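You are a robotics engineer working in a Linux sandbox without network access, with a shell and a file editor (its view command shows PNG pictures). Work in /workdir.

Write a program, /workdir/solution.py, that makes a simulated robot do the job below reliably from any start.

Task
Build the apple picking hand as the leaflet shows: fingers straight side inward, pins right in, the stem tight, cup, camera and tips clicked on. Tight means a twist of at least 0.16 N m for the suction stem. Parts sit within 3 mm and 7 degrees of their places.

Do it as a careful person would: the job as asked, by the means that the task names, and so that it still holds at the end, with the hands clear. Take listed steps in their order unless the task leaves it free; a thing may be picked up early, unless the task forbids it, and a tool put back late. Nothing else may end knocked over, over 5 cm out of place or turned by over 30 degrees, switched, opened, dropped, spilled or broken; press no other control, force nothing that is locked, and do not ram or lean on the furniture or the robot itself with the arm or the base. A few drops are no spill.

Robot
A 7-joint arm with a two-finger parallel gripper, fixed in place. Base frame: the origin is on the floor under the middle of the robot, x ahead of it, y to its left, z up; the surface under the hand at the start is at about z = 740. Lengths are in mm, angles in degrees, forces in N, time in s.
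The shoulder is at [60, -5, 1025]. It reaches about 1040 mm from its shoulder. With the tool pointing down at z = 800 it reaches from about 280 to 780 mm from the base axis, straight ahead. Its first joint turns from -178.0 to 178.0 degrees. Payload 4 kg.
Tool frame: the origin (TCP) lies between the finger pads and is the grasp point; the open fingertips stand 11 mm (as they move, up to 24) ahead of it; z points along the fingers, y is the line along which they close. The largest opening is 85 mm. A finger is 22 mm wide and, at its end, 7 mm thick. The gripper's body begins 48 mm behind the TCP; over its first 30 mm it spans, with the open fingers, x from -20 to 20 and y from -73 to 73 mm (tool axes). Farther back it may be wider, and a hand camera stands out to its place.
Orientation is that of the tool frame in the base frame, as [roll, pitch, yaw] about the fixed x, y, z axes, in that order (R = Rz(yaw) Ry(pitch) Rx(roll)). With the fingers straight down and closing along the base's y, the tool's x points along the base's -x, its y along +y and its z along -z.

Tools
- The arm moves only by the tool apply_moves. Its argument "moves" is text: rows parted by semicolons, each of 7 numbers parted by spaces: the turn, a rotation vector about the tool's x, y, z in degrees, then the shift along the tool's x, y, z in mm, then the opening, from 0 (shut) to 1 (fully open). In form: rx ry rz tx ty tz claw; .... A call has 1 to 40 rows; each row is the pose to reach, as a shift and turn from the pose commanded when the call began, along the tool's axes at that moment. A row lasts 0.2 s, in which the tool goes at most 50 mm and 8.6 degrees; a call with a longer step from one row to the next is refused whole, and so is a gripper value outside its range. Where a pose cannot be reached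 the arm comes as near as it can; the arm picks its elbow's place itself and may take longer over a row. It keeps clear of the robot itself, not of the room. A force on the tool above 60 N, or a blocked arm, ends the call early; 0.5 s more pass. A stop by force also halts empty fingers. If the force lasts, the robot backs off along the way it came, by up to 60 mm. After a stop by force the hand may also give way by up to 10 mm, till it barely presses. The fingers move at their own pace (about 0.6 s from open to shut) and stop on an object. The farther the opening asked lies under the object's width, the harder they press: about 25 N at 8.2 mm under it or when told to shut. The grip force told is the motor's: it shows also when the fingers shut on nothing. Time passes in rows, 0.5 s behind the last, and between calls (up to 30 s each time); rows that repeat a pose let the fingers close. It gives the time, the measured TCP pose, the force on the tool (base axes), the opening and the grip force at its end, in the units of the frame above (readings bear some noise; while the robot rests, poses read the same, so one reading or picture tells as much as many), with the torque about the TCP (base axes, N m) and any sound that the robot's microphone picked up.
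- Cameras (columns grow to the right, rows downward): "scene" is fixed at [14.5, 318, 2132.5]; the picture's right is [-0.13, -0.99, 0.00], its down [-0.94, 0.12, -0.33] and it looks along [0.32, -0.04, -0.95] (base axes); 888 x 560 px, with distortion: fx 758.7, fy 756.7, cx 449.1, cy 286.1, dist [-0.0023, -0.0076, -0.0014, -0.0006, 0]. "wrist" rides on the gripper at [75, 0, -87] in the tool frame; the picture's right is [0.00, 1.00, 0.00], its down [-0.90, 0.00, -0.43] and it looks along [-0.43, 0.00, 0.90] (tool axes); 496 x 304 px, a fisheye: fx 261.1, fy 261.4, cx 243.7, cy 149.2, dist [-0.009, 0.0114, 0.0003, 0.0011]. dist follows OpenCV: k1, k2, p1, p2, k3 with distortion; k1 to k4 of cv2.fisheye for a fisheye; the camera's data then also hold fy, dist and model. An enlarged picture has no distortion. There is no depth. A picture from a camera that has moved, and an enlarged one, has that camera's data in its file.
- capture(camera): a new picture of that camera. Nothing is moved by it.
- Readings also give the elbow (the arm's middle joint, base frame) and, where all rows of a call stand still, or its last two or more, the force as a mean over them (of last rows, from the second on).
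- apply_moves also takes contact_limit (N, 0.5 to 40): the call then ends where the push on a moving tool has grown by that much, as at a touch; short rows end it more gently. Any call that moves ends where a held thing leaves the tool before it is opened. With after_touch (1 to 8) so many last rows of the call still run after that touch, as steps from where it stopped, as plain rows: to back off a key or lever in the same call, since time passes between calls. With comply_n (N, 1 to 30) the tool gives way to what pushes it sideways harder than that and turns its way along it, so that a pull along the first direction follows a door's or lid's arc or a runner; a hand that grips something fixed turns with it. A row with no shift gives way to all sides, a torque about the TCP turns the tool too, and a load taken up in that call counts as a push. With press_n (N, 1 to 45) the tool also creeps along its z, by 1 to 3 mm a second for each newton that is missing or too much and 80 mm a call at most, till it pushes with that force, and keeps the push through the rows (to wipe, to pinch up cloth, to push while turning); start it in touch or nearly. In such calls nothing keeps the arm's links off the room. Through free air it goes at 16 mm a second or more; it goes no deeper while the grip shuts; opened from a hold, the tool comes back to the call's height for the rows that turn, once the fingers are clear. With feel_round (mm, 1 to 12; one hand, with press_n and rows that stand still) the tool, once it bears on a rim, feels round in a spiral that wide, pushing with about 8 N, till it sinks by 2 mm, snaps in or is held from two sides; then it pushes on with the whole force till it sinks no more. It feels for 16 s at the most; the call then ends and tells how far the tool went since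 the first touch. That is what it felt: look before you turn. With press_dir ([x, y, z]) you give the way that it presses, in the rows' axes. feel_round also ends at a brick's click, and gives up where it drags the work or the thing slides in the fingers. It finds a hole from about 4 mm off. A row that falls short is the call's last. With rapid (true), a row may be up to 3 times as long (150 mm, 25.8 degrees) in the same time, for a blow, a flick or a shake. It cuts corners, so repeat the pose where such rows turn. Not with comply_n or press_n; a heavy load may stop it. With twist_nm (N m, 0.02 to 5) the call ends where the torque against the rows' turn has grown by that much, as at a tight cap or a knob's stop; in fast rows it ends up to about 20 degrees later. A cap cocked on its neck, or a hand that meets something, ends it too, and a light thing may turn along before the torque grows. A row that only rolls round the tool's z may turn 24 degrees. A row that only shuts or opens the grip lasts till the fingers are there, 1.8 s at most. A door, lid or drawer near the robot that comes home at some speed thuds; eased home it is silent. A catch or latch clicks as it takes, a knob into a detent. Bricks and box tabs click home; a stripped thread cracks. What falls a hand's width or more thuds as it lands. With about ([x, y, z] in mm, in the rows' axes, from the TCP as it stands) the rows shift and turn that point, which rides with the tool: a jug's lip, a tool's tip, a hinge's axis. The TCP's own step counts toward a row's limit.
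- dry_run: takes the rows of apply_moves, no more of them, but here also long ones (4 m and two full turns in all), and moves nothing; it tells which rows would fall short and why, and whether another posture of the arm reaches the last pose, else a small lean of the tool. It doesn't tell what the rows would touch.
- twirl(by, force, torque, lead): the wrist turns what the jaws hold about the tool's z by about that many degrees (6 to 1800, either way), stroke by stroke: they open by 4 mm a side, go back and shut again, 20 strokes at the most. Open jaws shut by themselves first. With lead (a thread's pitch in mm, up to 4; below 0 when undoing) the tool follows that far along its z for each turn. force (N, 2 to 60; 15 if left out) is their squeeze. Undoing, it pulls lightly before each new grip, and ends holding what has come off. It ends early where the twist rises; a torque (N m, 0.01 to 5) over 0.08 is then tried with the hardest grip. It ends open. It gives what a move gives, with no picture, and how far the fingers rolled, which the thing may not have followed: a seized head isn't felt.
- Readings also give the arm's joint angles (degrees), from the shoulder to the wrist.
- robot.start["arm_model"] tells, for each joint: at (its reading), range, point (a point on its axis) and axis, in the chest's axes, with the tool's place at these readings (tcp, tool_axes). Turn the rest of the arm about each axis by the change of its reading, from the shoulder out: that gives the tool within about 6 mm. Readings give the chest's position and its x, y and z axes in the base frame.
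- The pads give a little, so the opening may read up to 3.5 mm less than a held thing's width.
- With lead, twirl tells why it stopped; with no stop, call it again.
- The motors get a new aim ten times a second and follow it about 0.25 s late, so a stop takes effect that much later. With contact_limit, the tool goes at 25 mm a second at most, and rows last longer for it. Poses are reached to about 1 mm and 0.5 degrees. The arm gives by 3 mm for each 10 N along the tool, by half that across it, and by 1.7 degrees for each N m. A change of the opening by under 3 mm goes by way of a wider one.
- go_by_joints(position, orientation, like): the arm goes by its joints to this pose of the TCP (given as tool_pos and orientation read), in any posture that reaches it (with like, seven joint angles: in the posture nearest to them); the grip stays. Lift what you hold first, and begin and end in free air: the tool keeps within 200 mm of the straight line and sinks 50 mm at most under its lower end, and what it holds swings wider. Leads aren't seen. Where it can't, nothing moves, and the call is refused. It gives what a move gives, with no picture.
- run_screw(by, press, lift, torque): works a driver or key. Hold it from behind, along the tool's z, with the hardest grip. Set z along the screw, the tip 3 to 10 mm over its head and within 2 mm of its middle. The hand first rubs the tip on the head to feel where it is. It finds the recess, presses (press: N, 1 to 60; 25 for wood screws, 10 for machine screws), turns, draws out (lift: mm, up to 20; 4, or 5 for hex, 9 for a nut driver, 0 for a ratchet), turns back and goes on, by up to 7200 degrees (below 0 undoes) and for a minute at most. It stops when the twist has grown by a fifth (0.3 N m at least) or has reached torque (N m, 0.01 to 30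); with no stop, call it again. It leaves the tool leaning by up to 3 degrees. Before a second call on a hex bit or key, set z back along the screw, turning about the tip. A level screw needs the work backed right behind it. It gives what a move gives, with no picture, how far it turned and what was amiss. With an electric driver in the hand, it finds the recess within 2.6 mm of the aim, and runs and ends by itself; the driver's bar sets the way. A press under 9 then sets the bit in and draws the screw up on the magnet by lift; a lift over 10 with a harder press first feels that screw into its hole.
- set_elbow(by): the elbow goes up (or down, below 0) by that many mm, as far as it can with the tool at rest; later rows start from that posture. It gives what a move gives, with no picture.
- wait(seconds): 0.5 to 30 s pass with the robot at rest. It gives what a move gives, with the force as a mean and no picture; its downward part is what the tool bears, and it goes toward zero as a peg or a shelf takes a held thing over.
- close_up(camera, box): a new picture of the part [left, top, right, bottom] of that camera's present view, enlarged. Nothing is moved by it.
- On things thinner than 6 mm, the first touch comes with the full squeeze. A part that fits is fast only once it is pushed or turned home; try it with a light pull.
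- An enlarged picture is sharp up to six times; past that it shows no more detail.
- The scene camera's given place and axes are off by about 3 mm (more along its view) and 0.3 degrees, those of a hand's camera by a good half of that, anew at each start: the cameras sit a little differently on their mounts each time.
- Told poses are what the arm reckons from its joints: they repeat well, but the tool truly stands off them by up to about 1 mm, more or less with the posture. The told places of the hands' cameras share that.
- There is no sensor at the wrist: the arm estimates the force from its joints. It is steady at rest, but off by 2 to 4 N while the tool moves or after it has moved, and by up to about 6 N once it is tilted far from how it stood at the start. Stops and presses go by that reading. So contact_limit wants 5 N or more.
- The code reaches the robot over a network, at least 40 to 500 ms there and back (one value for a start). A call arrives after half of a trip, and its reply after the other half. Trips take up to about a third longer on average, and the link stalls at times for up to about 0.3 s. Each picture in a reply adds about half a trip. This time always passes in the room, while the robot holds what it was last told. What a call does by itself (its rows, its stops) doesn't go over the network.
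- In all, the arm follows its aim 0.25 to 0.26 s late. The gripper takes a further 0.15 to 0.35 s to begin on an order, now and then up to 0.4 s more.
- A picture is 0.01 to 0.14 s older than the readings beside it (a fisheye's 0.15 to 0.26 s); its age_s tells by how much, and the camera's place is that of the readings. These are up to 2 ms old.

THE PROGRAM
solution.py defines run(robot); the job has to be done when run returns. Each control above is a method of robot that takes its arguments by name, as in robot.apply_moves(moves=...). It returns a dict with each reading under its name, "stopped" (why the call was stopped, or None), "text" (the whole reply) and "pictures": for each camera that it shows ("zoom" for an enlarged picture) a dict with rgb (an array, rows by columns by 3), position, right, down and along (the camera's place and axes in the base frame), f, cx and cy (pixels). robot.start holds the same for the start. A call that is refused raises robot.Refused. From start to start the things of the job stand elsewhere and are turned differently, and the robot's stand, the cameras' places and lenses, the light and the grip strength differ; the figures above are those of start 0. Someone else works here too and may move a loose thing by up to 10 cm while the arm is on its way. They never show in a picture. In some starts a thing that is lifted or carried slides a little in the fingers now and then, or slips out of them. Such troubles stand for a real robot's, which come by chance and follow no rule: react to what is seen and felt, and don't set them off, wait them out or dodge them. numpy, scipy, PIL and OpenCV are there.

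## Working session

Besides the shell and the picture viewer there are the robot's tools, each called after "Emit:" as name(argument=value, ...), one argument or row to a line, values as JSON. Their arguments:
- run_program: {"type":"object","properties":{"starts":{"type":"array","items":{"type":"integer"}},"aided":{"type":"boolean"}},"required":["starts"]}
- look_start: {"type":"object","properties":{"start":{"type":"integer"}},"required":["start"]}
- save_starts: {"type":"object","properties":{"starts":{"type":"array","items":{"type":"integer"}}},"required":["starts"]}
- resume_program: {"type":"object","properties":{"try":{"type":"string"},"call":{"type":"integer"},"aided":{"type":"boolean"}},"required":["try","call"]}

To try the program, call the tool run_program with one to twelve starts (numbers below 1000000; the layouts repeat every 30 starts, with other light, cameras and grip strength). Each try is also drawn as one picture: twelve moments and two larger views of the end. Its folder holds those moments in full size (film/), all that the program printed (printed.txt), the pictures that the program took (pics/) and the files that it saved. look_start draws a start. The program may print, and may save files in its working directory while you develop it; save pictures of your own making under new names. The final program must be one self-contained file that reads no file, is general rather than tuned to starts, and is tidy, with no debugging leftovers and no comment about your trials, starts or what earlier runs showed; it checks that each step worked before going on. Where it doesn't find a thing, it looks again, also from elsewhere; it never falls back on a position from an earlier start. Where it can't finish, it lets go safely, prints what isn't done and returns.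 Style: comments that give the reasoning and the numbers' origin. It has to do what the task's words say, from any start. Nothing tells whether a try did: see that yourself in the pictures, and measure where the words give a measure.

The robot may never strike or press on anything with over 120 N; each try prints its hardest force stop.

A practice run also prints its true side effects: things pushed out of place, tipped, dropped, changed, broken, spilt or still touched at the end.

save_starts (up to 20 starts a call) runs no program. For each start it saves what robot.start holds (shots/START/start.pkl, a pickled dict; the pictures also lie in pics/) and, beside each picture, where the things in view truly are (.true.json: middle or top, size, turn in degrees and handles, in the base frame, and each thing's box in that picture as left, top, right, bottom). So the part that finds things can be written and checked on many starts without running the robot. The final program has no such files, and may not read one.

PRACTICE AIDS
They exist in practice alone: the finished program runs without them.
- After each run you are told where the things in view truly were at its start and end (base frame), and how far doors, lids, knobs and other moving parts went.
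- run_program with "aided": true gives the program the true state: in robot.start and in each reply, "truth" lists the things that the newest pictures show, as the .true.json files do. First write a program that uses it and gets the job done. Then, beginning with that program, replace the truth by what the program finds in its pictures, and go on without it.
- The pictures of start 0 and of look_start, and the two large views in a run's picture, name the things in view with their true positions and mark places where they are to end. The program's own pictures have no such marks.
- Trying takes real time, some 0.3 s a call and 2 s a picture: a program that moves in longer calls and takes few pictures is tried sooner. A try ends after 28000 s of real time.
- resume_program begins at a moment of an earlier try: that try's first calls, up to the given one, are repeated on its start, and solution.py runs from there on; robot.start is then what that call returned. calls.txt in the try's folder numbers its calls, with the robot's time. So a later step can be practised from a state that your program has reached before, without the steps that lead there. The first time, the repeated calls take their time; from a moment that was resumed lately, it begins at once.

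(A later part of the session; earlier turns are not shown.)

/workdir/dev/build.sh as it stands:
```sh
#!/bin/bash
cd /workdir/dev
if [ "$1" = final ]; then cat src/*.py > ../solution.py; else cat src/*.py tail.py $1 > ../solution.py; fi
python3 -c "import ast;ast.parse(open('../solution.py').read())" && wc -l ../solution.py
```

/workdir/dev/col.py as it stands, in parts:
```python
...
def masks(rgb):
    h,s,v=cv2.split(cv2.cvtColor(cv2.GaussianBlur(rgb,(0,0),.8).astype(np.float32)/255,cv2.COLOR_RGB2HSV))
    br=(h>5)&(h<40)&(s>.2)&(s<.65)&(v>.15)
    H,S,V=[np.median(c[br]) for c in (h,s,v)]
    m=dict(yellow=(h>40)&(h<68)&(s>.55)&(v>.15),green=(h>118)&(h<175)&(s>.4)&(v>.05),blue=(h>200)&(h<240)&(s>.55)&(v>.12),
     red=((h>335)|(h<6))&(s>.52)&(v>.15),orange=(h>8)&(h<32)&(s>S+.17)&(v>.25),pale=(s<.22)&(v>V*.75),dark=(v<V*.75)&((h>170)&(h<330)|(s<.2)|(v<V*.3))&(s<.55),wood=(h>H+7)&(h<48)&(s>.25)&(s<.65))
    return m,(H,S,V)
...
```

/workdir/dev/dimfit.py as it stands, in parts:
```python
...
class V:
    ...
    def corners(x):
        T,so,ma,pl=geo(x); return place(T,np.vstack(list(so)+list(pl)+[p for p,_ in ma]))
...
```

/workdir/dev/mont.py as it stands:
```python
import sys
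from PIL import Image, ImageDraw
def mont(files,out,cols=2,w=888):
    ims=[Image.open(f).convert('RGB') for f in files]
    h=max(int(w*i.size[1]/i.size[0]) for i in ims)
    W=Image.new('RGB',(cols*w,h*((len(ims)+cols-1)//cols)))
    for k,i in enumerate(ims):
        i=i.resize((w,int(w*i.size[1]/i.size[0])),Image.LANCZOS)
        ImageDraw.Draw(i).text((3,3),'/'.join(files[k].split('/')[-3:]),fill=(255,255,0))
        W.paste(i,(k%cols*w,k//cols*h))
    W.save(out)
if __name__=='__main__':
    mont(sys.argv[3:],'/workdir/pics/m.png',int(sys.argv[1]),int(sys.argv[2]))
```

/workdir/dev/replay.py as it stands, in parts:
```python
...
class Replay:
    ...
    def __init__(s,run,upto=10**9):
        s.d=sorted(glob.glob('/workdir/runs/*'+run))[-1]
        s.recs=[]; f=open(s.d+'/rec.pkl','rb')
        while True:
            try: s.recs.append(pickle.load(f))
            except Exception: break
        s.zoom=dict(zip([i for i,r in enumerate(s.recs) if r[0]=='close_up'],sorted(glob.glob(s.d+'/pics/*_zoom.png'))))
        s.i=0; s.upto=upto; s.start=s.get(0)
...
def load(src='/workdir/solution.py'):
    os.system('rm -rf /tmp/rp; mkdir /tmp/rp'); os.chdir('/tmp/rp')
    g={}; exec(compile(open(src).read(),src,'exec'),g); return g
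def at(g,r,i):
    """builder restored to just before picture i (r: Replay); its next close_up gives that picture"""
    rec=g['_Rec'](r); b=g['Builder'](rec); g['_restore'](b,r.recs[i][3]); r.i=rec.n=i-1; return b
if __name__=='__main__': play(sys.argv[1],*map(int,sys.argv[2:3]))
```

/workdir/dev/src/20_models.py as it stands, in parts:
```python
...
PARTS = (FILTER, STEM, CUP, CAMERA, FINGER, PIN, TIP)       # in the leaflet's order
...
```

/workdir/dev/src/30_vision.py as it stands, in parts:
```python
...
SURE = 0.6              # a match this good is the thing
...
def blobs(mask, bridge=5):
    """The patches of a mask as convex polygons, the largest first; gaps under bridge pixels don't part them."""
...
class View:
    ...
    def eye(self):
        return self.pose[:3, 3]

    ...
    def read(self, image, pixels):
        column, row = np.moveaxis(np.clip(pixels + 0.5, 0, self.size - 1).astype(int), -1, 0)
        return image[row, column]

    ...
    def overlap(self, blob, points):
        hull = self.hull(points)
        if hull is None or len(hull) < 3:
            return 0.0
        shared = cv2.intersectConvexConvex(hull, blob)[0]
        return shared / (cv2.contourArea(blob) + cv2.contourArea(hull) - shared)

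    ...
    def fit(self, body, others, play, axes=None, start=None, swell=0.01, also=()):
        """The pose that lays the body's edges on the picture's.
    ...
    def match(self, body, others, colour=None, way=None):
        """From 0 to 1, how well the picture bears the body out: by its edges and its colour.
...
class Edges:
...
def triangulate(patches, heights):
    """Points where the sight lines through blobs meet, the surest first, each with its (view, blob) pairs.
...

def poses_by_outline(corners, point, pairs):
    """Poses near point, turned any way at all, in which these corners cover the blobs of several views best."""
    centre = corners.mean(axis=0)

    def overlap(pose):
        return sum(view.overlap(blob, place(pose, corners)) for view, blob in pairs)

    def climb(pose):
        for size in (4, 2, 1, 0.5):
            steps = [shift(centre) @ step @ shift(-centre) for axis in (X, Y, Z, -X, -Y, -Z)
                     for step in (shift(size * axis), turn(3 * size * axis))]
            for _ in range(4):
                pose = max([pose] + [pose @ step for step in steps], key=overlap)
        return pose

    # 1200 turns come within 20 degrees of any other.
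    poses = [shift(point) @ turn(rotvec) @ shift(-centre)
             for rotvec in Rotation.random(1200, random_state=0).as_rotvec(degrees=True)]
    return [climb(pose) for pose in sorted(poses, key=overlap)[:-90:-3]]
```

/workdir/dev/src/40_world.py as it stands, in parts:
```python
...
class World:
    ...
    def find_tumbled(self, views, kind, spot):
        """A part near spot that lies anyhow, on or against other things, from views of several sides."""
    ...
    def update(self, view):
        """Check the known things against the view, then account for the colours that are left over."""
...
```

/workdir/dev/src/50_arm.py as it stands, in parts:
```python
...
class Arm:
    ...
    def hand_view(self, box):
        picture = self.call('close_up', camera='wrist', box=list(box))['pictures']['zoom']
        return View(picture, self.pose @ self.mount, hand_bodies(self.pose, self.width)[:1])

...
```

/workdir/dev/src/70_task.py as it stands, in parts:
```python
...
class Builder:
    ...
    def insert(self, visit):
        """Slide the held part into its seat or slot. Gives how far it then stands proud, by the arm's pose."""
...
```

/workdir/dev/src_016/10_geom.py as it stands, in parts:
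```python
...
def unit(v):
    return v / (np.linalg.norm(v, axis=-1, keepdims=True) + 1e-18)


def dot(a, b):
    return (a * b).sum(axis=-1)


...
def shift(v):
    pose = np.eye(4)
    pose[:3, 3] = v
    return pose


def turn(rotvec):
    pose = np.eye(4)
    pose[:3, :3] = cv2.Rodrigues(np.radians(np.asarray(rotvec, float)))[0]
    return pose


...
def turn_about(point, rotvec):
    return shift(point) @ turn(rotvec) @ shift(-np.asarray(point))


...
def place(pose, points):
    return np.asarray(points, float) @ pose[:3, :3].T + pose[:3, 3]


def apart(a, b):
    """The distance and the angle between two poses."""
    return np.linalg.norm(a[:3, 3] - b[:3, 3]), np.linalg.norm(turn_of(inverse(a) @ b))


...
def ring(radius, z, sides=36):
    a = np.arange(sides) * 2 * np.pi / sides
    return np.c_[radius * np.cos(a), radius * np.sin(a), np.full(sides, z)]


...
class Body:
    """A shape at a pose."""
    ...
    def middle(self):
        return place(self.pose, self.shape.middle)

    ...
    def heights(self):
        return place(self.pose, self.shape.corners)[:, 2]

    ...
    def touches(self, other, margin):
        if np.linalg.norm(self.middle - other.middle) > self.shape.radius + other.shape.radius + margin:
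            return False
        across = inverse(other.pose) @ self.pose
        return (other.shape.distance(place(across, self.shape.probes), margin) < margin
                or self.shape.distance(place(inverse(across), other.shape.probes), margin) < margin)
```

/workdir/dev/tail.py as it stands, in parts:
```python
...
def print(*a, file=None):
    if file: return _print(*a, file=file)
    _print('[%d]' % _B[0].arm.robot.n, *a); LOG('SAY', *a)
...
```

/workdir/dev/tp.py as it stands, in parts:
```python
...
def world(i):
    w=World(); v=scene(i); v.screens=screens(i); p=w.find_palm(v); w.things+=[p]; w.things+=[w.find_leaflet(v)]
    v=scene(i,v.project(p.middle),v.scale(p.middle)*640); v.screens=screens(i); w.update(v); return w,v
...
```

View /workdir/pics/m.png

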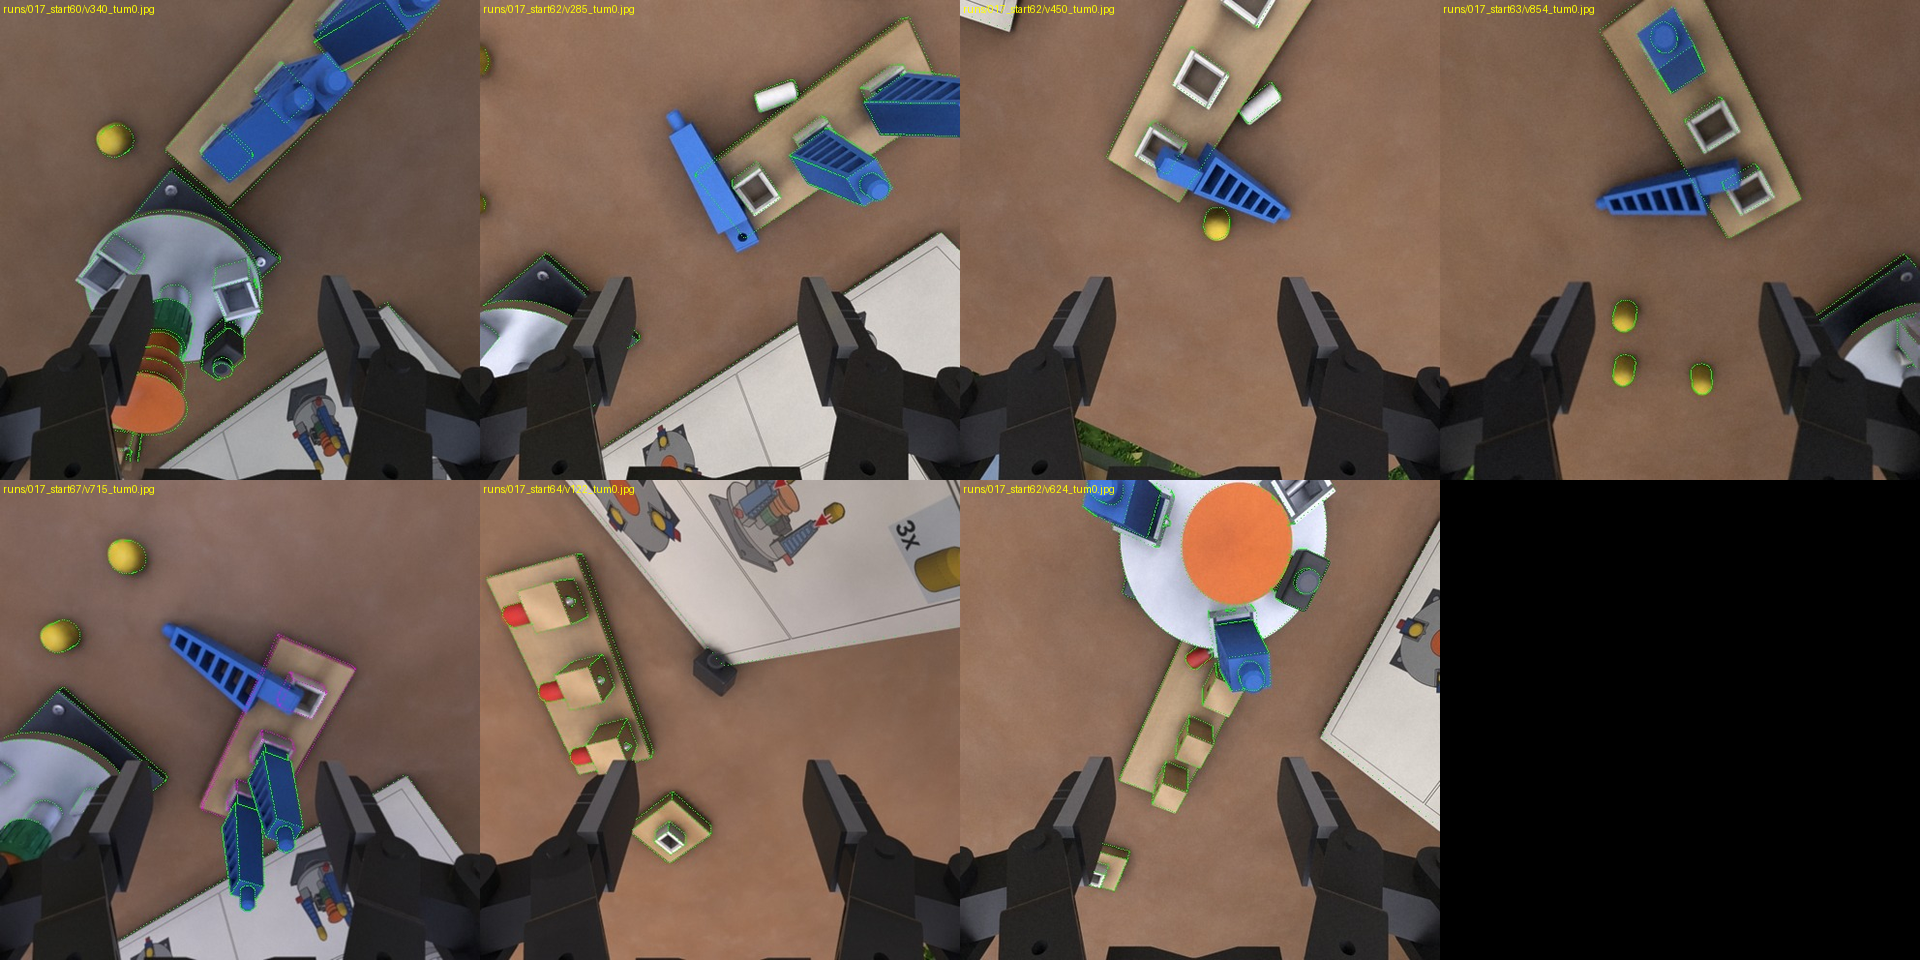

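```bash
cd /workdir/dev; cat src/10_geom.py | sed -n 95,217p; cat > tt.py <<'EOF'
import sys,time,numpy as np
from replay import *
def case(g,run,n):
    r=Replay(run); idx=[i for i in r.zoom if i<=n][-3:]; views=[]
    for i in idx:
        b=at(g,r,i); views.append(b.arm.hand_view(g['WIDE'])); del g['_B'][1:]
    b.world.update(views[-1])
    return b,views
CASES=[('017_start60',340,'FINGER',(515,423,812)),('017_start62',285,'FINGER',(584,411,768)),('017_start62',450,'FINGER',(550,525,763)),
('017_start63',854,'FINGER',(510,439,758)),('017_start67',715,'FINGER',(665,220,762)),('017_start64',122,'CAMERA',(773,-35,756)),
('017_start62',624,'PIN',(622,145,759)),('017_start61',272,'FINGER',(630,245,810)),('017_start61',292,'FINGER',(630,245,810)),
('017_start63',176,'FILTER',(560,234,798)),('017_start65',45,'FILTER',(547,93,804)),('017_start66',180,'STEM',(528,64,759)),('017_start66',381,'CAMERA',(597,167,822)),('017_start61',115,'CUP',(659,112,763))]
if __name__=='__main__':
    g=load(); import os,shutil
    for k in map(int,sys.argv[1:]) if sys.argv[1:] else range(len(CASES)):
        run,n,kind,true=CASES[k]; b,views=case(g,run,n); t=time.time()
        p=b.world.find_tumbled(views,g[kind],np.array([true[0]+15,true[1]-10,760.]))
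        print(k,run,kind,p and ('%.2f'%p.score,(p.middle-true).round(),p.pose[:3,2]),'%.0fs'%(time.time()-t),flush=True)
        for j in range(3): shutil.copy('v%03d_tum%d.jpg'%(g['_B'][0].arm.robot.n,j),'/workdir/pics/t%d_%d.jpg'%(k,j))
EOF
cat > /tmp/d.py <<'EOF'
import sys; sys.path.insert(0,'/workdir/dev')
from tt import *
g=load(); globals().update({k:v for k,v in g.items() if k not in('print','__name__')})
for k in (2,3):
    run,n,kind,true=CASES[k]; b,views=case(g,run,n); kind=g[kind]; w=b.world
    print([(t.kind.name,round(t.score,2)) for t in w.things if t.kind is kind])
    others=[t for t in w.things if t.score>=SURE or t.kind not in PARTS]; known=[t for t in others if t.kind is kind]
    patches={v:w.patches(v,kind.colour,known) for v in views}
    print([[int(cv2.contourArea(x)) for x in p] for p in patches.values()])
    ms=triangulate(patches,w.table+np.arange(4,170,2)); print([(p.round(),len(q)) for p,q in ms])
    point,pairs=ms[0]
    for pose in poses_by_outline(kind.shape.painted_corners,point,pairs)[:12]:
        o=sum(v.overlap(bl,place(pose,kind.shape.painted_corners)) for v,bl in pairs)
        for _ in range(2): pose=views[0].fit(Body(kind.shape,pose),others,(3,3,3,15,15,15),also=views[1:])
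        B=Body(kind.shape,pose); print('%.2f'%o,pose[:3,2],pose[:3,0],[round(v.match(B,others,'blue'),2) for v in views],round(B.heights.min()-w.table,1),[t.kind.name for t in others if B.touches(t,-4)])
EOF
./build.sh >/dev/null; python3 /tmp/d.py
```

```text
    return [blend(a, b, (k + 1) / count) for k in range(count)]


def grid(reach, step, u=X, v=Y):
    """Offsets that cover a square in the plane of u and v."""
    ticks = np.arange(-int(reach / step), int(reach / step) + 1) * step
    return (ticks[:, None, None] * u + ticks[None, :, None] * v).reshape(-1, 3)


def box(x, y, z):
    """Corners of a box; each side is a (low, high) pair or a half width."""
    spans = [(-s, s) if np.isscalar(s) else s for s in (x, y, z)]
    return np.array(list(itertools.product(*spans)), float)


def ring(radius, z, sides=36):
    a = np.arange(sides) * 2 * np.pi / sides
    return np.c_[radius * np.cos(a), radius * np.sin(a), np.full(sides, z)]


def lathe(*profile, sides=36):
    """Corners of a convex turned solid, from (radius, z) pairs."""
    return np.vstack([ring(radius, z, sides) for radius, z in profile])


class Shape:
    """A body made of convex solids: it tells its outline, what it hides and how near it is.

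    solids bear the body's colour. Those in trim are of another stuff and their edges count
    less. Those in plain only hide and obstruct. marks are closed lines on flat faces
    (points, face normal), such as the rim of a hole.
    """

    def __init__(self, solids, trim=(), plain=(), marks=(), spacing=1.2):
        self.solids = [np.asarray(s, float) for s in (*solids, *trim, *plain)]
        self.painted_corners = np.vstack(solids)
        self.corners = np.vstack(self.solids)
        self.middle = (self.corners.min(0) + self.corners.max(0)) / 2
        self.radius = np.linalg.norm(self.corners - self.middle, axis=1).max()
        planes, edges = [], []
        for k, solid in enumerate(self.solids):
            hull = ConvexHull(solid)
            planes.append(np.unique(np.round(hull.equations, 4), axis=0))
            normals = hull.equations[:, :3]
            for (a, corner), b in np.ndenumerate(hull.neighbors):
                if a < b and normals[a] @ normals[b] < 0.99999:
                    edges.append((*solid[np.delete(hull.simplices[a], corner)], normals[a], normals[b], k))
        for points, normal in marks:
            edges += [(a, b, normal, normal, 0) for a, b in zip(points, np.roll(points, 1, axis=0))]
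        self.planes = np.vstack(planes)
        self.first_plane = np.cumsum([0] + [len(p) for p in planes[:-1]])

        start, end, one, other, owner = map(np.array, zip(*edges))
        counts = np.maximum(1, np.round(np.linalg.norm(end - start, axis=1) / spacing)).astype(int)
        edge = np.repeat(np.arange(len(edges)), counts)
        share = np.concatenate([(np.arange(n) + 0.5) / n for n in counts])[:, None]
        self.points = start[edge] + share * (end - start)[edge]
        self.tangents = unit(end - start)[edge]
        self.faces = np.stack([one, other], axis=1)[edge]
        self.sharp = ((one * other).sum(axis=1) < 0.5)[edge] | (one == other).all(axis=1)[edge]
        self.painted, self.drawn = owner[edge] < len(solids), owner[edge] < len(solids) + len(trim)
        # Two convex solids can only meet along an edge of one of them, so a thinned set of edge
        # points serves to test for collisions.
        points = np.vstack([self.corners, self.points])
        self.probes = points[np.unique(np.round(points / 3.5), axis=0, return_index=True)[1]]

    def distance(self, points, within):
        """The least distance of the points from the body, up to within; below 0 inside it."""
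        low, high = self.corners.min(0) - within, self.corners.max(0) + within
        points = points[((points > low) & (points < high)).all(axis=1)]
        heights = points @ self.planes[:, :3].T + self.planes[:, 3]
        return np.maximum.reduceat(heights, self.first_plane, axis=1).min(initial=within)

    def hides(self, points, eye, grow=-0.08):
        """Whether the sight line from each point to the eye runs through one of the solids."""
        hidden = np.linalg.norm(np.cross(self.middle - eye, unit(points - eye)), axis=1) < self.radius + 3
        points = points[hidden]
        heights = points @ self.planes[:, :3].T + self.planes[:, 3] - grow
        rates = (eye - points) @ self.planes[:, :3].T
        rates[np.abs(rates) < 1e-9] = 1e-9
        crossing = -heights / rates
        enter = np.maximum.reduceat(np.where(rates < 0, crossing, 0), self.first_plane, axis=1)
        leave = np.minimum.reduceat(np.where(rates > 0, crossing, 1), self.first_plane, axis=1)
        hidden[hidden] = (np.maximum(enter, 0) < np.minimum(leave, 1)).any(axis=1)
        return hidden

    def outline(self, eye, most):
        """Indices of the edge points seen from eye, and for those on a rim the way out of the body."""
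        sight = unit(eye - self.points)
        facing = np.einsum('nkj,nj->nk', self.faces, sight)
        rim = (facing > 0).sum(axis=1) == 1
        pick = np.flatnonzero(self.drawn & (rim | (self.sharp & (facing > 0.1).all(axis=1))))
        pick = pick[::len(pick) // most + 1]
        pick = pick[~self.hides(self.points[pick], eye)]
        outward = unit(np.cross(self.tangents[pick], sight[pick]))
        side = np.sign(np.einsum('nkj,nj->n', self.faces[pick], outward)) * rim[pick]
        return pick, outward * side[:, None]


class Body:
    """A shape at a pose."""

    def __init__(self, shape, pose):
        self.shape, self.pose = shape, pose

    @property
    def middle(self):
        return place(self.pose, self.shape.middle)

    @property
    def heights(self):
        return place(self.pose, self.shape.corners)[:, 2]

    def hides(self, points, eye, grow):
        back = inverse(self.pose)
        return self.shape.hides(place(back, points), place(back, eye), grow)

    def touches(self, other, margin):
        if np.linalg.norm(self.middle - other.middle) > self.shape.radius + other.shape.radius + margin:
            return False
        across = inverse(other.pose) @ self.pose
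        return (other.shape.distance(place(across, self.shape.probes), margin) < margin
                or self.shape.distance(place(inverse(across), other.shape.probes), margin) < margin)
[('finger', 1.0), ('finger', 1.0)]
[[5356], [4409], [5284]]
[(array([556., 527., 753.]), 3), (array([560., 529., 767.]), 3)]
1.61 [-0.6  -0.15 -0.79] [ 0.8  -0.09 -0.59] [np.float64(0.15), np.float64(0.38), np.float64(0.28)] -9.4 []
1.84 [0.85 0.04 0.52] [-0.51  0.31  0.8 ] [np.float64(0.24), np.float64(0.42), np.float64(0.32)] -20.6 []
1.84 [ 0.82 -0.12  0.57] [-0.3  -0.92  0.24] [np.float64(0.21), np.float64(0.27), np.float64(0.23)] -29.8 []
1.77 [0.71 0.06 0.7 ] [-0.52 -0.62  0.58] [np.float64(0.14), np.float64(0.3), np.float64(0.42)] -37.4 []
1.84 [ 0.9  -0.16  0.4 ] [-0.43 -0.24  0.87] [np.float64(0.33), np.float64(0.26), np.float64(0.26)] -21.4 []
1.64 [-0.52 -0.02 -0.86] [-0.    1.   -0.02] [np.float64(0.27), np.float64(0.34), np.float64(0.33)] -21.9 []
1.76 [0.71 0.05 0.7 ] [-0.36 -0.83  0.42] [np.float64(0.13), np.float64(0.33), np.float64(0.44)] -35.9 []
1.69 [-0.62  0.11 -0.78] [-0.04  0.98  0.17] [np.float64(0.25), np.float64(0.38), np.float64(0.46)] -19.2 []
1.84 [ 1.   -0.03  0.08] [ 0.08 -0.07 -0.99] [np.float64(0.2), np.float64(0.41), np.float64(0.37)] -4.8 ['finger rack']
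1.72 [-0.97  0.03  0.25] [-0.25 -0.3  -0.92] [np.float64(0.24), np.float64(0.41), np.float64(0.57)] -15.6 ['finger rack']
1.58 [0.76 0.08 0.65] [-0.31  0.91  0.26] [np.float64(0.15), np.float64(0.34), np.float64(0.28)] -29.7 []
1.82 [-1.   -0.03 -0.03] [ 0.04 -0.39 -0.92] [np.float64(0.21), np.float64(0.51), np.float64(0.37)] -3.3 ['finger rack']
[('finger', 1.0)]
[[], [], []]
[]Traceback (most recent call last):
  File "/tmp/d.py", line 11, in <module>
    point,pairs=ms[0]
                ~~^^^
IndexError: list index out of range
```

```bash
cd /workdir/dev; cat > /tmp/d.py <<'EOF'
import sys; sys.path.insert(0,'/workdir/dev')
from tt import *
g=load(); globals().update({k:v for k,v in g.items() if k not in('print','__name__')})
for k in (3,4):
    run,n,kind,true=CASES[k]; b,views=case(g,run,n); kind=g[kind]; w=b.world
    print([(t.kind.name,round(float(t.score),2),t.middle.round()) for t in w.things if t.kind is kind])
    others=[t for t in w.things if t.score>=SURE or t.kind not in PARTS]; known=[t for t in others if t.kind is kind]
    ims=[]
    for v in views:
        print([int(cv2.contourArea(x)) for x in blobs(v.masks['blue'])][:4],[int(cv2.contourArea(x)) for x in w.patches(v,'blue',known)], v.masks['brown'].mean())
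        im=v.rgb.copy(); im[v.masks['blue']]=(255,0,0); im[~v.masks['brown']&~v.masks['blue']]//=3; ims.append(im)
    cv2.imwrite('/workdir/pics/d%d.png'%k,np.hstack(ims)[...,::-1])
EOF
python3 /tmp/d.py; python3 mont.py 1 1300 ../pics/d3.png ../pics/d4.png
```

```text
[('finger', 1.0, array([577., 165., 844.]))]
[] [] 0.8018055736212278
[] [] 0.7581742650884495
[44] [] 0.8317548452133194
[]
[1906, 432] [] 0.629304598074922
[2005, 1321] [] 0.6199068353277836
[] [] 0.3980513462539022
```

View /workdir/pics/m.png

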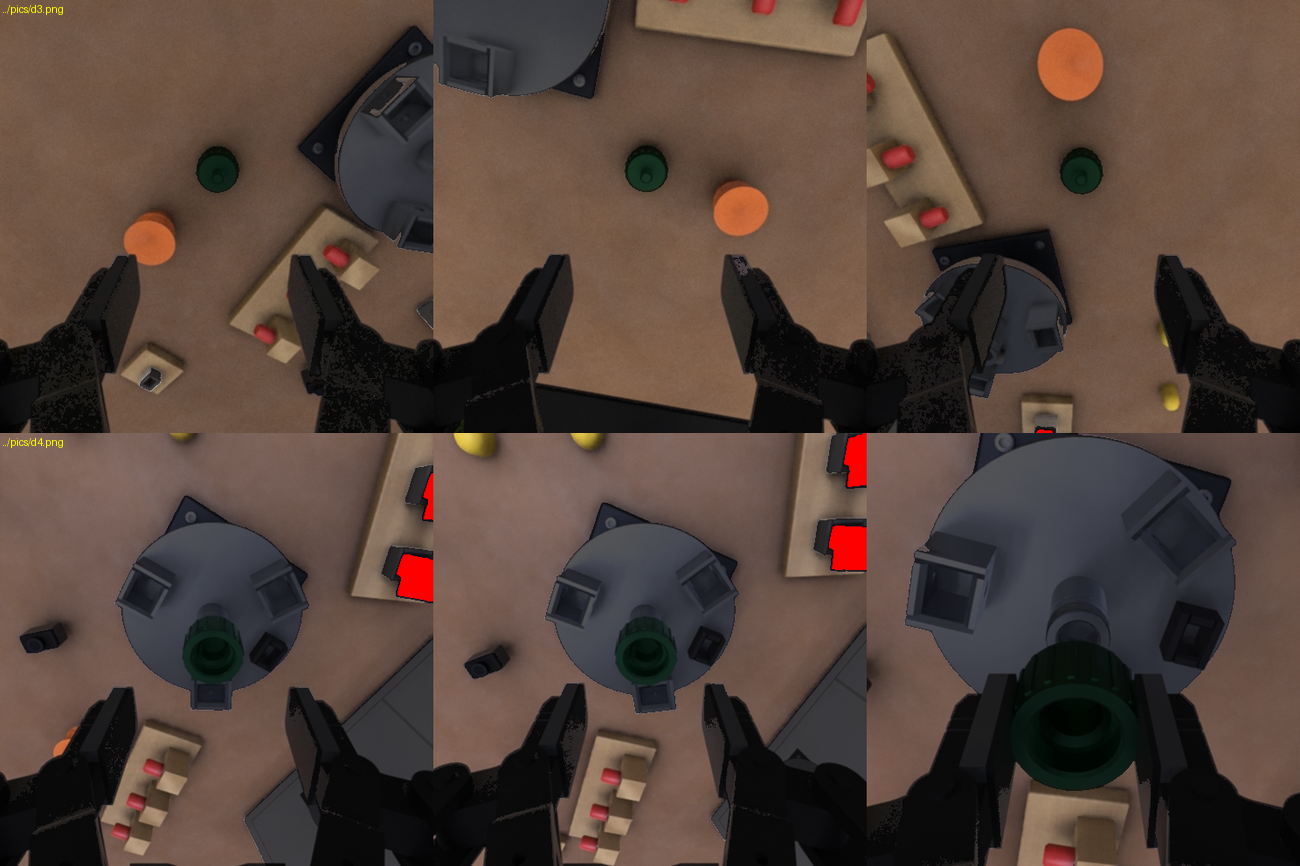

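```bash
cd /workdir/dev; sed -i "s|sorted(glob.glob(s.d+'/pics/\*_zoom.png'))|sorted(glob.glob(s.d+'/pics/*_zoom.png'),key=lambda f:int(os.path.basename(f).split('_')[0]))|" replay.py; sed -n 1,95p src/10_geom.py; cat ed.py
python3 - <<'EOF'
p='/workdir/dev/src/30_vision.py'; s=open(p).read()
i=s.index('def poses_by_outline')
s=s[:i]+'''def poses_by_outline(corners, point, pairs):
    """Poses near point, turned any way at all, in which these corners fill the blobs of several views best.

    Each tangent of a blob spans a plane with the eye, which the body has to touch from inside.
    """
    normals, eyes = [], []
    for (view, blob), way in itertools.product(pairs, ring(1, 0, sides=24)[:, :2]):
        normals.append(view.pose[:3, :3] @ unit(np.append(way, -((blob - view.centre) @ way).max() / view.focal)))
        eyes.append(view.eye)
    normals, centre = np.array(normals), corners.mean(axis=0)

    def settle(pose):
        for tolerance in np.geomspace(20, 1.5, 14):
            middle, points = place(pose, centre), place(pose, corners)
            touching = points[(points @ normals.T).argmax(axis=0)]
            beyond = dot(touching - eyes, normals)
            # Where it is partly hidden, a body may well reach beyond its blob.
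            weights = 1 / (1 + (beyond / np.where(beyond > 0, tolerance, 2 * tolerance)) ** 2)
            slopes = np.c_[normals, np.radians(np.cross(touching - middle, normals))]
            step = np.linalg.solve(slopes.T * weights @ slopes + 0.02 * np.eye(6), -slopes.T * weights @ beyond)
            pose = shift(step[:3]) @ turn_about(middle, step[3:]) @ pose
        return weights.sum(), pose

    starts = Rotation.random(150, random_state=0).as_rotvec(degrees=True)
    poses = []
    for _, pose in sorted((settle(shift(point) @ turn(start) @ shift(-centre)) for start in starts),
                          key=lambda pair: -pair[0]):
        if all(apart(pose, other)[1] > 12 for other in poses):
            poses.append(pose)
    return poses[:20]
'''
open(p,'w').write(s)
EOF
./build.sh; timeout 560 python3 tt.py
```

```text
import collections
import contextlib
import functools
import itertools

import cv2
import numpy as np
from scipy.spatial import ConvexHull
from scipy.spatial.transform import Rotation

# --------------------------------------------------------------------------------------
# Geometry. Poses are 4 x 4 matrices; lengths are in mm and angles in degrees.
# --------------------------------------------------------------------------------------
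X, Y, Z = np.eye(3)


def unit(v):
    return v / (np.linalg.norm(v, axis=-1, keepdims=True) + 1e-18)


def dot(a, b):
    return (a * b).sum(axis=-1)


def wrap(angle):
    return (angle + 180.0) % 360.0 - 180.0


def heading(v):
    return np.degrees(np.arctan2(v[1], v[0]))


def angle_between(a, b):
    return np.degrees(np.arccos(np.clip(unit(a) @ unit(b), -1, 1)))


def shift(v):
    pose = np.eye(4)
    pose[:3, 3] = v
    return pose


def turn(rotvec):
    pose = np.eye(4)
    pose[:3, :3] = cv2.Rodrigues(np.radians(np.asarray(rotvec, float)))[0]
    return pose


def turn_of(pose):
    return Rotation.from_matrix(pose[:3, :3]).as_rotvec(degrees=True)


def turn_about(point, rotvec):
    return shift(point) @ turn(rotvec) @ shift(-np.asarray(point))


def turn_onto(a, b):
    """The shortest turn that takes direction a to direction b."""
    return unit(np.cross(a, b) + 1e-9 * Y) * angle_between(a, b)


def frame(y, z, origin):
    pose = shift(origin)
    pose[:3, :3] = np.c_[np.cross(y, z), y, z]
    return pose


def inverse(pose):
    back = np.eye(4)
    back[:3, :3] = pose[:3, :3].T
    back[:3, 3] = -pose[:3, :3].T @ pose[:3, 3]
    return back


def place(pose, points):
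    return np.asarray(points, float) @ pose[:3, :3].T + pose[:3, 3]


def apart(a, b):
    """The distance and the angle between two poses."""
    return np.linalg.norm(a[:3, 3] - b[:3, 3]), np.linalg.norm(turn_of(inverse(a) @ b))


def blend(a, b, t):
    """The pose a share t of the way from a to b."""
    pose = a @ turn(t * turn_of(inverse(a) @ b))
    pose[:3, 3] = (1 - t) * a[:3, 3] + t * b[:3, 3]
    return pose


def between(a, b, step, step_angle=7.0):
    """Poses along the straight way from a (left out) to b."""
    length, angle = apart(a, b)
    count = int(max(length / step, angle / step_angle)) + 1
    return [blend(a, b, (k + 1) / count) for k in range(count)]
def sub(f,*pairs):
    f='/workdir/dev/src/'+[x for x in __import__('os').listdir('/workdir/dev/src') if x.startswith(str(f))][0]; s=open(f).read()
    for p in pairs:
        if len(p)==2:
            assert s.count(p[0])==1,(s.count(p[0]),p[0]); s=s.replace(*p)
        else:
            assert s.count(p[0])==1,(s.count(p[0]),p[0]); a=s.index(p[0]); b=s.index(p[1],a) if p[1] else len(s); s=s[:a]+p[2]+s[b:]
    open(f,'w').write(s)
2068 ../solution.py
0 017_start60 FINGER None 6s
1 017_start62 FINGER ('0.91', array([-5., -0., -2.]), array([-0.99,  0.16,  0.  ])) 5s
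2 017_start62 FINGER ('0.93', array([ 0., -0.,  1.]), array([-0.94, -0.02, -0.35])) 5s
3 017_start63 FINGER ('0.91', array([ 0., -0.,  0.]), array([-0.85,  0.46, -0.24])) 5s
4 017_start67 FINGER ('0.95', array([ 1.,  1., -1.]), array([-0.86, -0.37, -0.35])) 5s
5 017_start64 CAMERA None 2s
6 017_start62 PIN ('0.72', array([-3., -7., 14.]), array([-0.44, -0.36, -0.82])) 2s
7 017_start61 FINGER ('0.86', array([ 4., -8., 32.]), array([0.52, 0.06, 0.85])) 3s
8 017_start61 FINGER ('0.85', array([ 4., -8., 33.]), array([0.52, 0.06, 0.85])) 3s
9 017_start63 FILTER ('0.75', array([-43., -74., -26.]), array([ 0.55, -0.08,  0.83])) 6s
10 017_start65 FILTER ('0.83', array([ 0., -0., -0.]), array([-0.02,  0.01, -1.  ])) 7s
11 017_start66 STEM None 2s
12 017_start66 CAMERA ('0.72', array([-0.,  0.,  1.]), array([-0.06, -0.35, -0.93])) 7s
13 017_start61 CUP ('0.90', array([-0.,  1.,  0.]), array([ 0.48,  0.  , -0.88])) 3s
```

```bash
cd /workdir/dev; cat > crop.py <<'EOF'
import sys,cv2,numpy as np
rows=[]
for k in sys.argv[1:]:
    ims=[cv2.imread('/workdir/pics/t%s_%d.jpg'%(k,j)) for j in range(3)]; h=ims[0].shape[0]
    rows.append(np.hstack([cv2.resize(im[int(.12*h):int(.68*h),int(.22*h):int(.78*h)],(330,330)) for im in ims]))
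if len(rows)%2: rows.append(rows[0]*0)
cv2.imwrite('/workdir/pics/m.png',np.vstack([np.hstack(rows[i:i+2]) for i in range(0,len(rows),2)]))
EOF
python3 crop.py 0 5 6 9 11 12
```

```text
(no output)
```

View /workdir/pics/m.png

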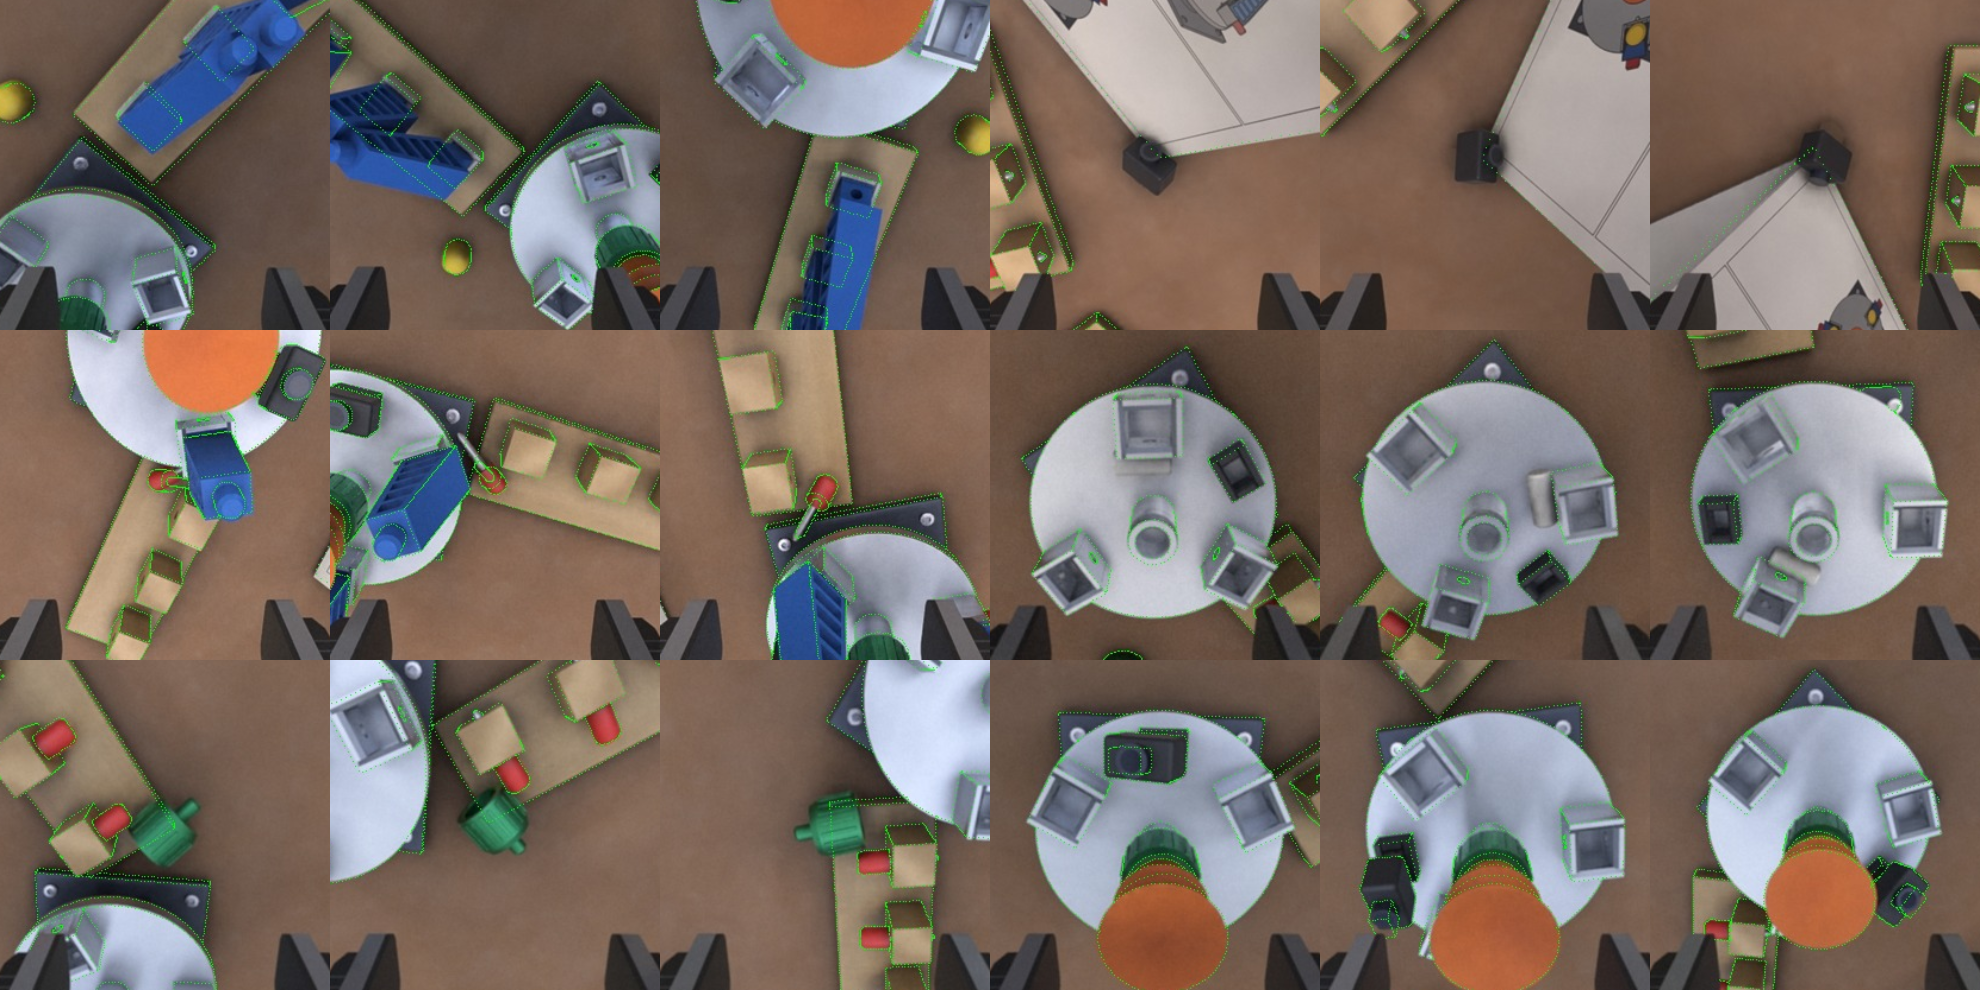

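```bash
cd /workdir/dev; sed -n '/def draw_pin/,/def check_grip/p' src_016/70_task.py; grep -n "def grip" -A8 src_016/50_arm.py; cat > /tmp/d.py <<'EOF'
import glob,re,numpy as np
for d in sorted(glob.glob('/workdir/runs/01[567]*')):
    L=open(d+'/log.txt').read().split('\n'); out=[]
    for i,l in enumerate(L):
        if l.startswith('DRAW'):
            def f(l):
                m=re.search(r'\[(.*?)\] F \[(.*?)\] w (\S+)',l); return np.array(eval(m[1])),np.array(eval(m[2])),m[3]
            a,b=f(L[i-3]),f(L[i-2]); z=[x for x in L[:i] if x.startswith('PLAN pin')][-1]; z=re.search(r'\[(.*?)\]',z)[1].split()[2]
            out.append('%s %s>%s z%s dz%.1f Fz%.1f'%(re.search(r'\[ *(\S+)',l)[1],a[2],b[2],z[:5],b[0][2]-a[0][2],b[1][2]-a[1][2]))
    print(d[14:].replace('start',''),' | '.join(out))
EOF
python3 /tmp/d.py
```

```text
    def draw_pin(self, pin, visit):
        """Draw a pin out of its post.

        The rack is so light that any rub drags it along; it then cocks on the pin and locks.
        So the pin is levelled, which gives it 0.5 mm of play all round, and held with a mere
        2 to 3 N, which lets it yield as much again.
        """
        arm, rack, closing = self.arm, pin.host, self.arm.pose
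        way_out = -rack.pose[:3, 0] * np.linalg.norm(visit.exit[0])
        level = turn_about(place(pin.pose, PIN.depth / 2 * Z), turn_onto(pin.pose[:3, 2], way_out)) @ closing
        level = shift(Z * self.pin_lifts[0]) @ level
        arm.grip(PIN.grips[0][1] - 1.4)
        arm.move([level] + between(level, shift(way_out) @ level, 3))
        moved = self.world.refine(arm.hand_view(WIDE), rack, [], reach=36, yaws=range(-8, 9, 2))
        dragged = (moved.pose @ inverse(rack.pose) @ pin.pose - pin.pose)[:3, 3]
        if moved.score > LIKELY and (way_out - dragged) @ unit(way_out) < PIN.depth - 2:
            arm.go(level, step=5)
            arm.grip(visit.opening)
            self.pin_lifts.rotate(-1)
            raise Trouble('the pin took its rack along')

    def check_grip(self):
178:    def grip(self, opening):
179-        self.opening = float(np.clip(opening, 0, FULL_OPENING))
180-        self.follow([self.aim])
181-
182-    def press(self, direction, force, **options):
183-        """Push along a direction of the base frame, then take the load off without drawing back."""
184-        self.call('apply_moves', moves=self.rows([self.aim] * 8), press_n=force,
185-                  press_dir=[float(n) for n in direction @ self.aim[:3, :3]], **options)
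186-        self.reckon_aim()
015_1 -0.03 13.2>12.8 z774.3 dz1.4 Fz0.0 | 0.06 12.8>12.8 z774.2 dz1.2 Fz0.7 | 0.15 12.8>12.8 z774.2 dz1.9 Fz0.7
015_10 -0.47 12.8>12.8 z773.7 dz1.5 Fz-0.7 | -0.16 12.8>12.8 z773.7 dz3.4 Fz-0.9 | -1.54 12.8>12.8 z773.6 dz2.7 Fz-1.2
015_11 0.07 12.8>12.8 z774.4 dz2.6 Fz-1.9 | -0.01 13.1>12.8 z774.4 dz2.9 Fz0.2 | -0.12 12.8>12.8 z774.3 dz2.3 Fz-1.0
015_12 0.28 12.8>12.8 z773. dz1.6 Fz0.7 | 0.16 12.8>12.8 z772.9 dz1.7 Fz-1.2 | -0.01 12.8>12.8 z772.9 dz1.4 Fz-1.1
015_13 0.14 12.9>12.9 z773.9 dz2.9 Fz1.1 | -0. 12.9>12.9 z773.7 dz2.6 Fz-1.0 | 0.12 12.9>12.9 z773.8 dz1.4 Fz-0.3
015_14 -0.34 13.2>13.2 z773.8 dz1.6 Fz-1.9 | -0.16 12.8>12.8 z773.8 dz1.7 Fz0.2 | -0.15 12.8>12.8 z773.8 dz2.3 Fz0.4
015_2 0.09 12.8>12.8 z773.5 dz2.3 Fz-0.3 | -0.23 12.8>12.8 z773.7 dz2.5 Fz0.1 | 0.07 13.1>12.8 z773.6 dz1.8 Fz-2.8
015_4 -0.25 12.9>12.9 z774.4 dz1.3 Fz-1.1 | -0.42 12.9>12.9 z774.4 dz1.6 Fz0.4 | -0.55 12.9>12.9 z774.4 dz1.9 Fz-0.2
015_7 0.58 12.7>12.7 z773.4 dz2.4 Fz0.2 | -0.19 12.7>12.7 z773.4 dz3.7 Fz0.0 | -0.47 12.7>12.7 z773.5 dz2.3 Fz-2.0
015_9 0.11 13.2>13.2 z774.6 dz2.6 Fz-0.2 | 0.36 12.8>12.1 z774.6 dz1.8 Fz-0.8 | 0.18 12.8>12.8 z774.5 dz1.6 Fz0.8
016_31 0.09 13.3>13.3 z773.7 dz1.8 Fz-1.9 | -0.4 25.7>12.9 z773.7 dz2.0 Fz-2.2 | -0.31 12.9>12.9 z773.7 dz2.2 Fz-1.4
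016_32 -0.16 12.8>12.8 z773.5 dz2.3 Fz1.5 | -0.67 12.8>12.8 z773.5 dz2.5 Fz-1.8 | -0.44 12.8>12.8 z773.5 dz2.0 Fz-3.3
016_33 1.03 13.3>12.8 z774.3 dz1.9 Fz1.0 | -0.02 12.8>12.8 z774.3 dz2.0 Fz1.5 | 0.17 12.8>12.8 z774.3 dz1.8 Fz1.8
016_34 -0.46 13.1>12.8 z774.3 dz2.2 Fz-0.4 | 0.66 12.8>12.8 z774.3 dz2.3 Fz-2.4 | -0.85 12.8>12.8 z774.3 dz2.2 Fz-0.6
016_35 -0.1 12.7>12.7 z774.4 dz2.4 Fz-0.8 | -0.25 12.7>12.7 z774.4 dz2.2 Fz-0.3 | -0.34 12.7>12.7 z774.3 dz2.1 Fz0.1
016_36 -0.27 12.8>12.8 z774.3 dz2.1 Fz-0.7 | -0.22 12.8>12.8 z774.3 dz2.3 Fz-1.6 | -0.42 12.8>12.8 z774.2 dz2.6 Fz2.1
016_37 -0.06 12.8>12.8 z774.4 dz2.4 Fz-1.8 | -0.11 12.8>12.8 z774.4 dz2.0 Fz-1.3 | -0.24 12.8>12.8 z774.4 dz1.8 Fz1.0
016_38 -0.44 12.7>12.7 z774.6 dz1.1 Fz-0.4 | -0.28 12.7>12.7 z774.7 dz2.1 Fz0.1 | -0.53 12.7>12.7 z774.6 dz1.6 Fz0.1
016_39 -0.71 12.8>12.8 z774.2 dz1.8 Fz-1.4 | 0.22 12.8>12.8 z774.2 dz1.8 Fz-2.0 | -0.09 12.8>12.8 z774.3 dz1.7 Fz0.6
016_40 -0.46 12.9>12.9 z774.1 dz1.5 Fz0.1 | 0.62 12.9>12.9 z774.3 dz1.6 Fz-1.4 | 0.27 12.9>12.9 z774.2 dz2.7 Fz0.2
016_41 0.03 12.8>12.8 z773.8 dz2.0 Fz1.5 | 0.09 12.8>12.8 z773.9 dz1.9 Fz-0.7 | 0.07 12.8>12.8 z773.9 dz2.1 Fz0.3
016_43 -0.05 12.7>12.7 z775.0 dz2.7 Fz-0.2 | -0.26 12.7>12.7 z774.9 dz2.5 Fz0.8 | -0.18 12.7>12.7 z774.9 dz2.3 Fz-0.7
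017_60 -0.06 12.8/5>12.8/5 z773.7 dz2.8 Fz-0.5 | -2.49 12.8/2>12.8/2 z773.8 dz2.5 Fz0.2 | -0.61 12.8/3>12.8/3 z773.8 dz2.1 Fz-2.3
017_61 -0.12 12.8/2>11.6/0 z773.6 dz2.3 Fz1.2 | -0.66 12.8/38>12.8/37 z773.5 dz2.7 Fz0.2 | 0.32 12.8/3>12.8/4 z773.5 dz2.9 Fz0.4
017_62 -0.47 12.8/1>12.8/2 z774.2 dz3.2 Fz2.1 | 0.43 12.8/2>12.8/2 z774.2 dz2.5 Fz-5.2 | -1.95 12.8/3>12.8/4 z774.2 dz3.6 Fz0.0
017_63 -33.92 12.8/3>13.2/4 z774.0 dz-0.9 Fz2.2 | -0.1 12.8/4>12.8/4 z774.0 dz2.6 Fz-0.5
017_64 -0.56 12.7/3>12.7/3 z773.6 dz4.1 Fz-0.7
017_65 -0.18 12.8/4>12.8/4 z774.0 dz1.3 Fz-0.4 | -37.52 12.0/2>12.5/4 z773.9 dz-1.9 Fz4.0 | -0.05 12.8/4>12.8/4 z773.8 dz1.3 Fz-0.7
017_66 -1.54 12.7/3>12.7/2 z774.3 dz2.4 Fz-1.0 | -0.58 12.7/4>12.7/4 z774.4 dz3.5 Fz-0.5 | -0.76 12.7/4>12.7/4 z774.3 dz2.7 Fz0.3
017_67 
```

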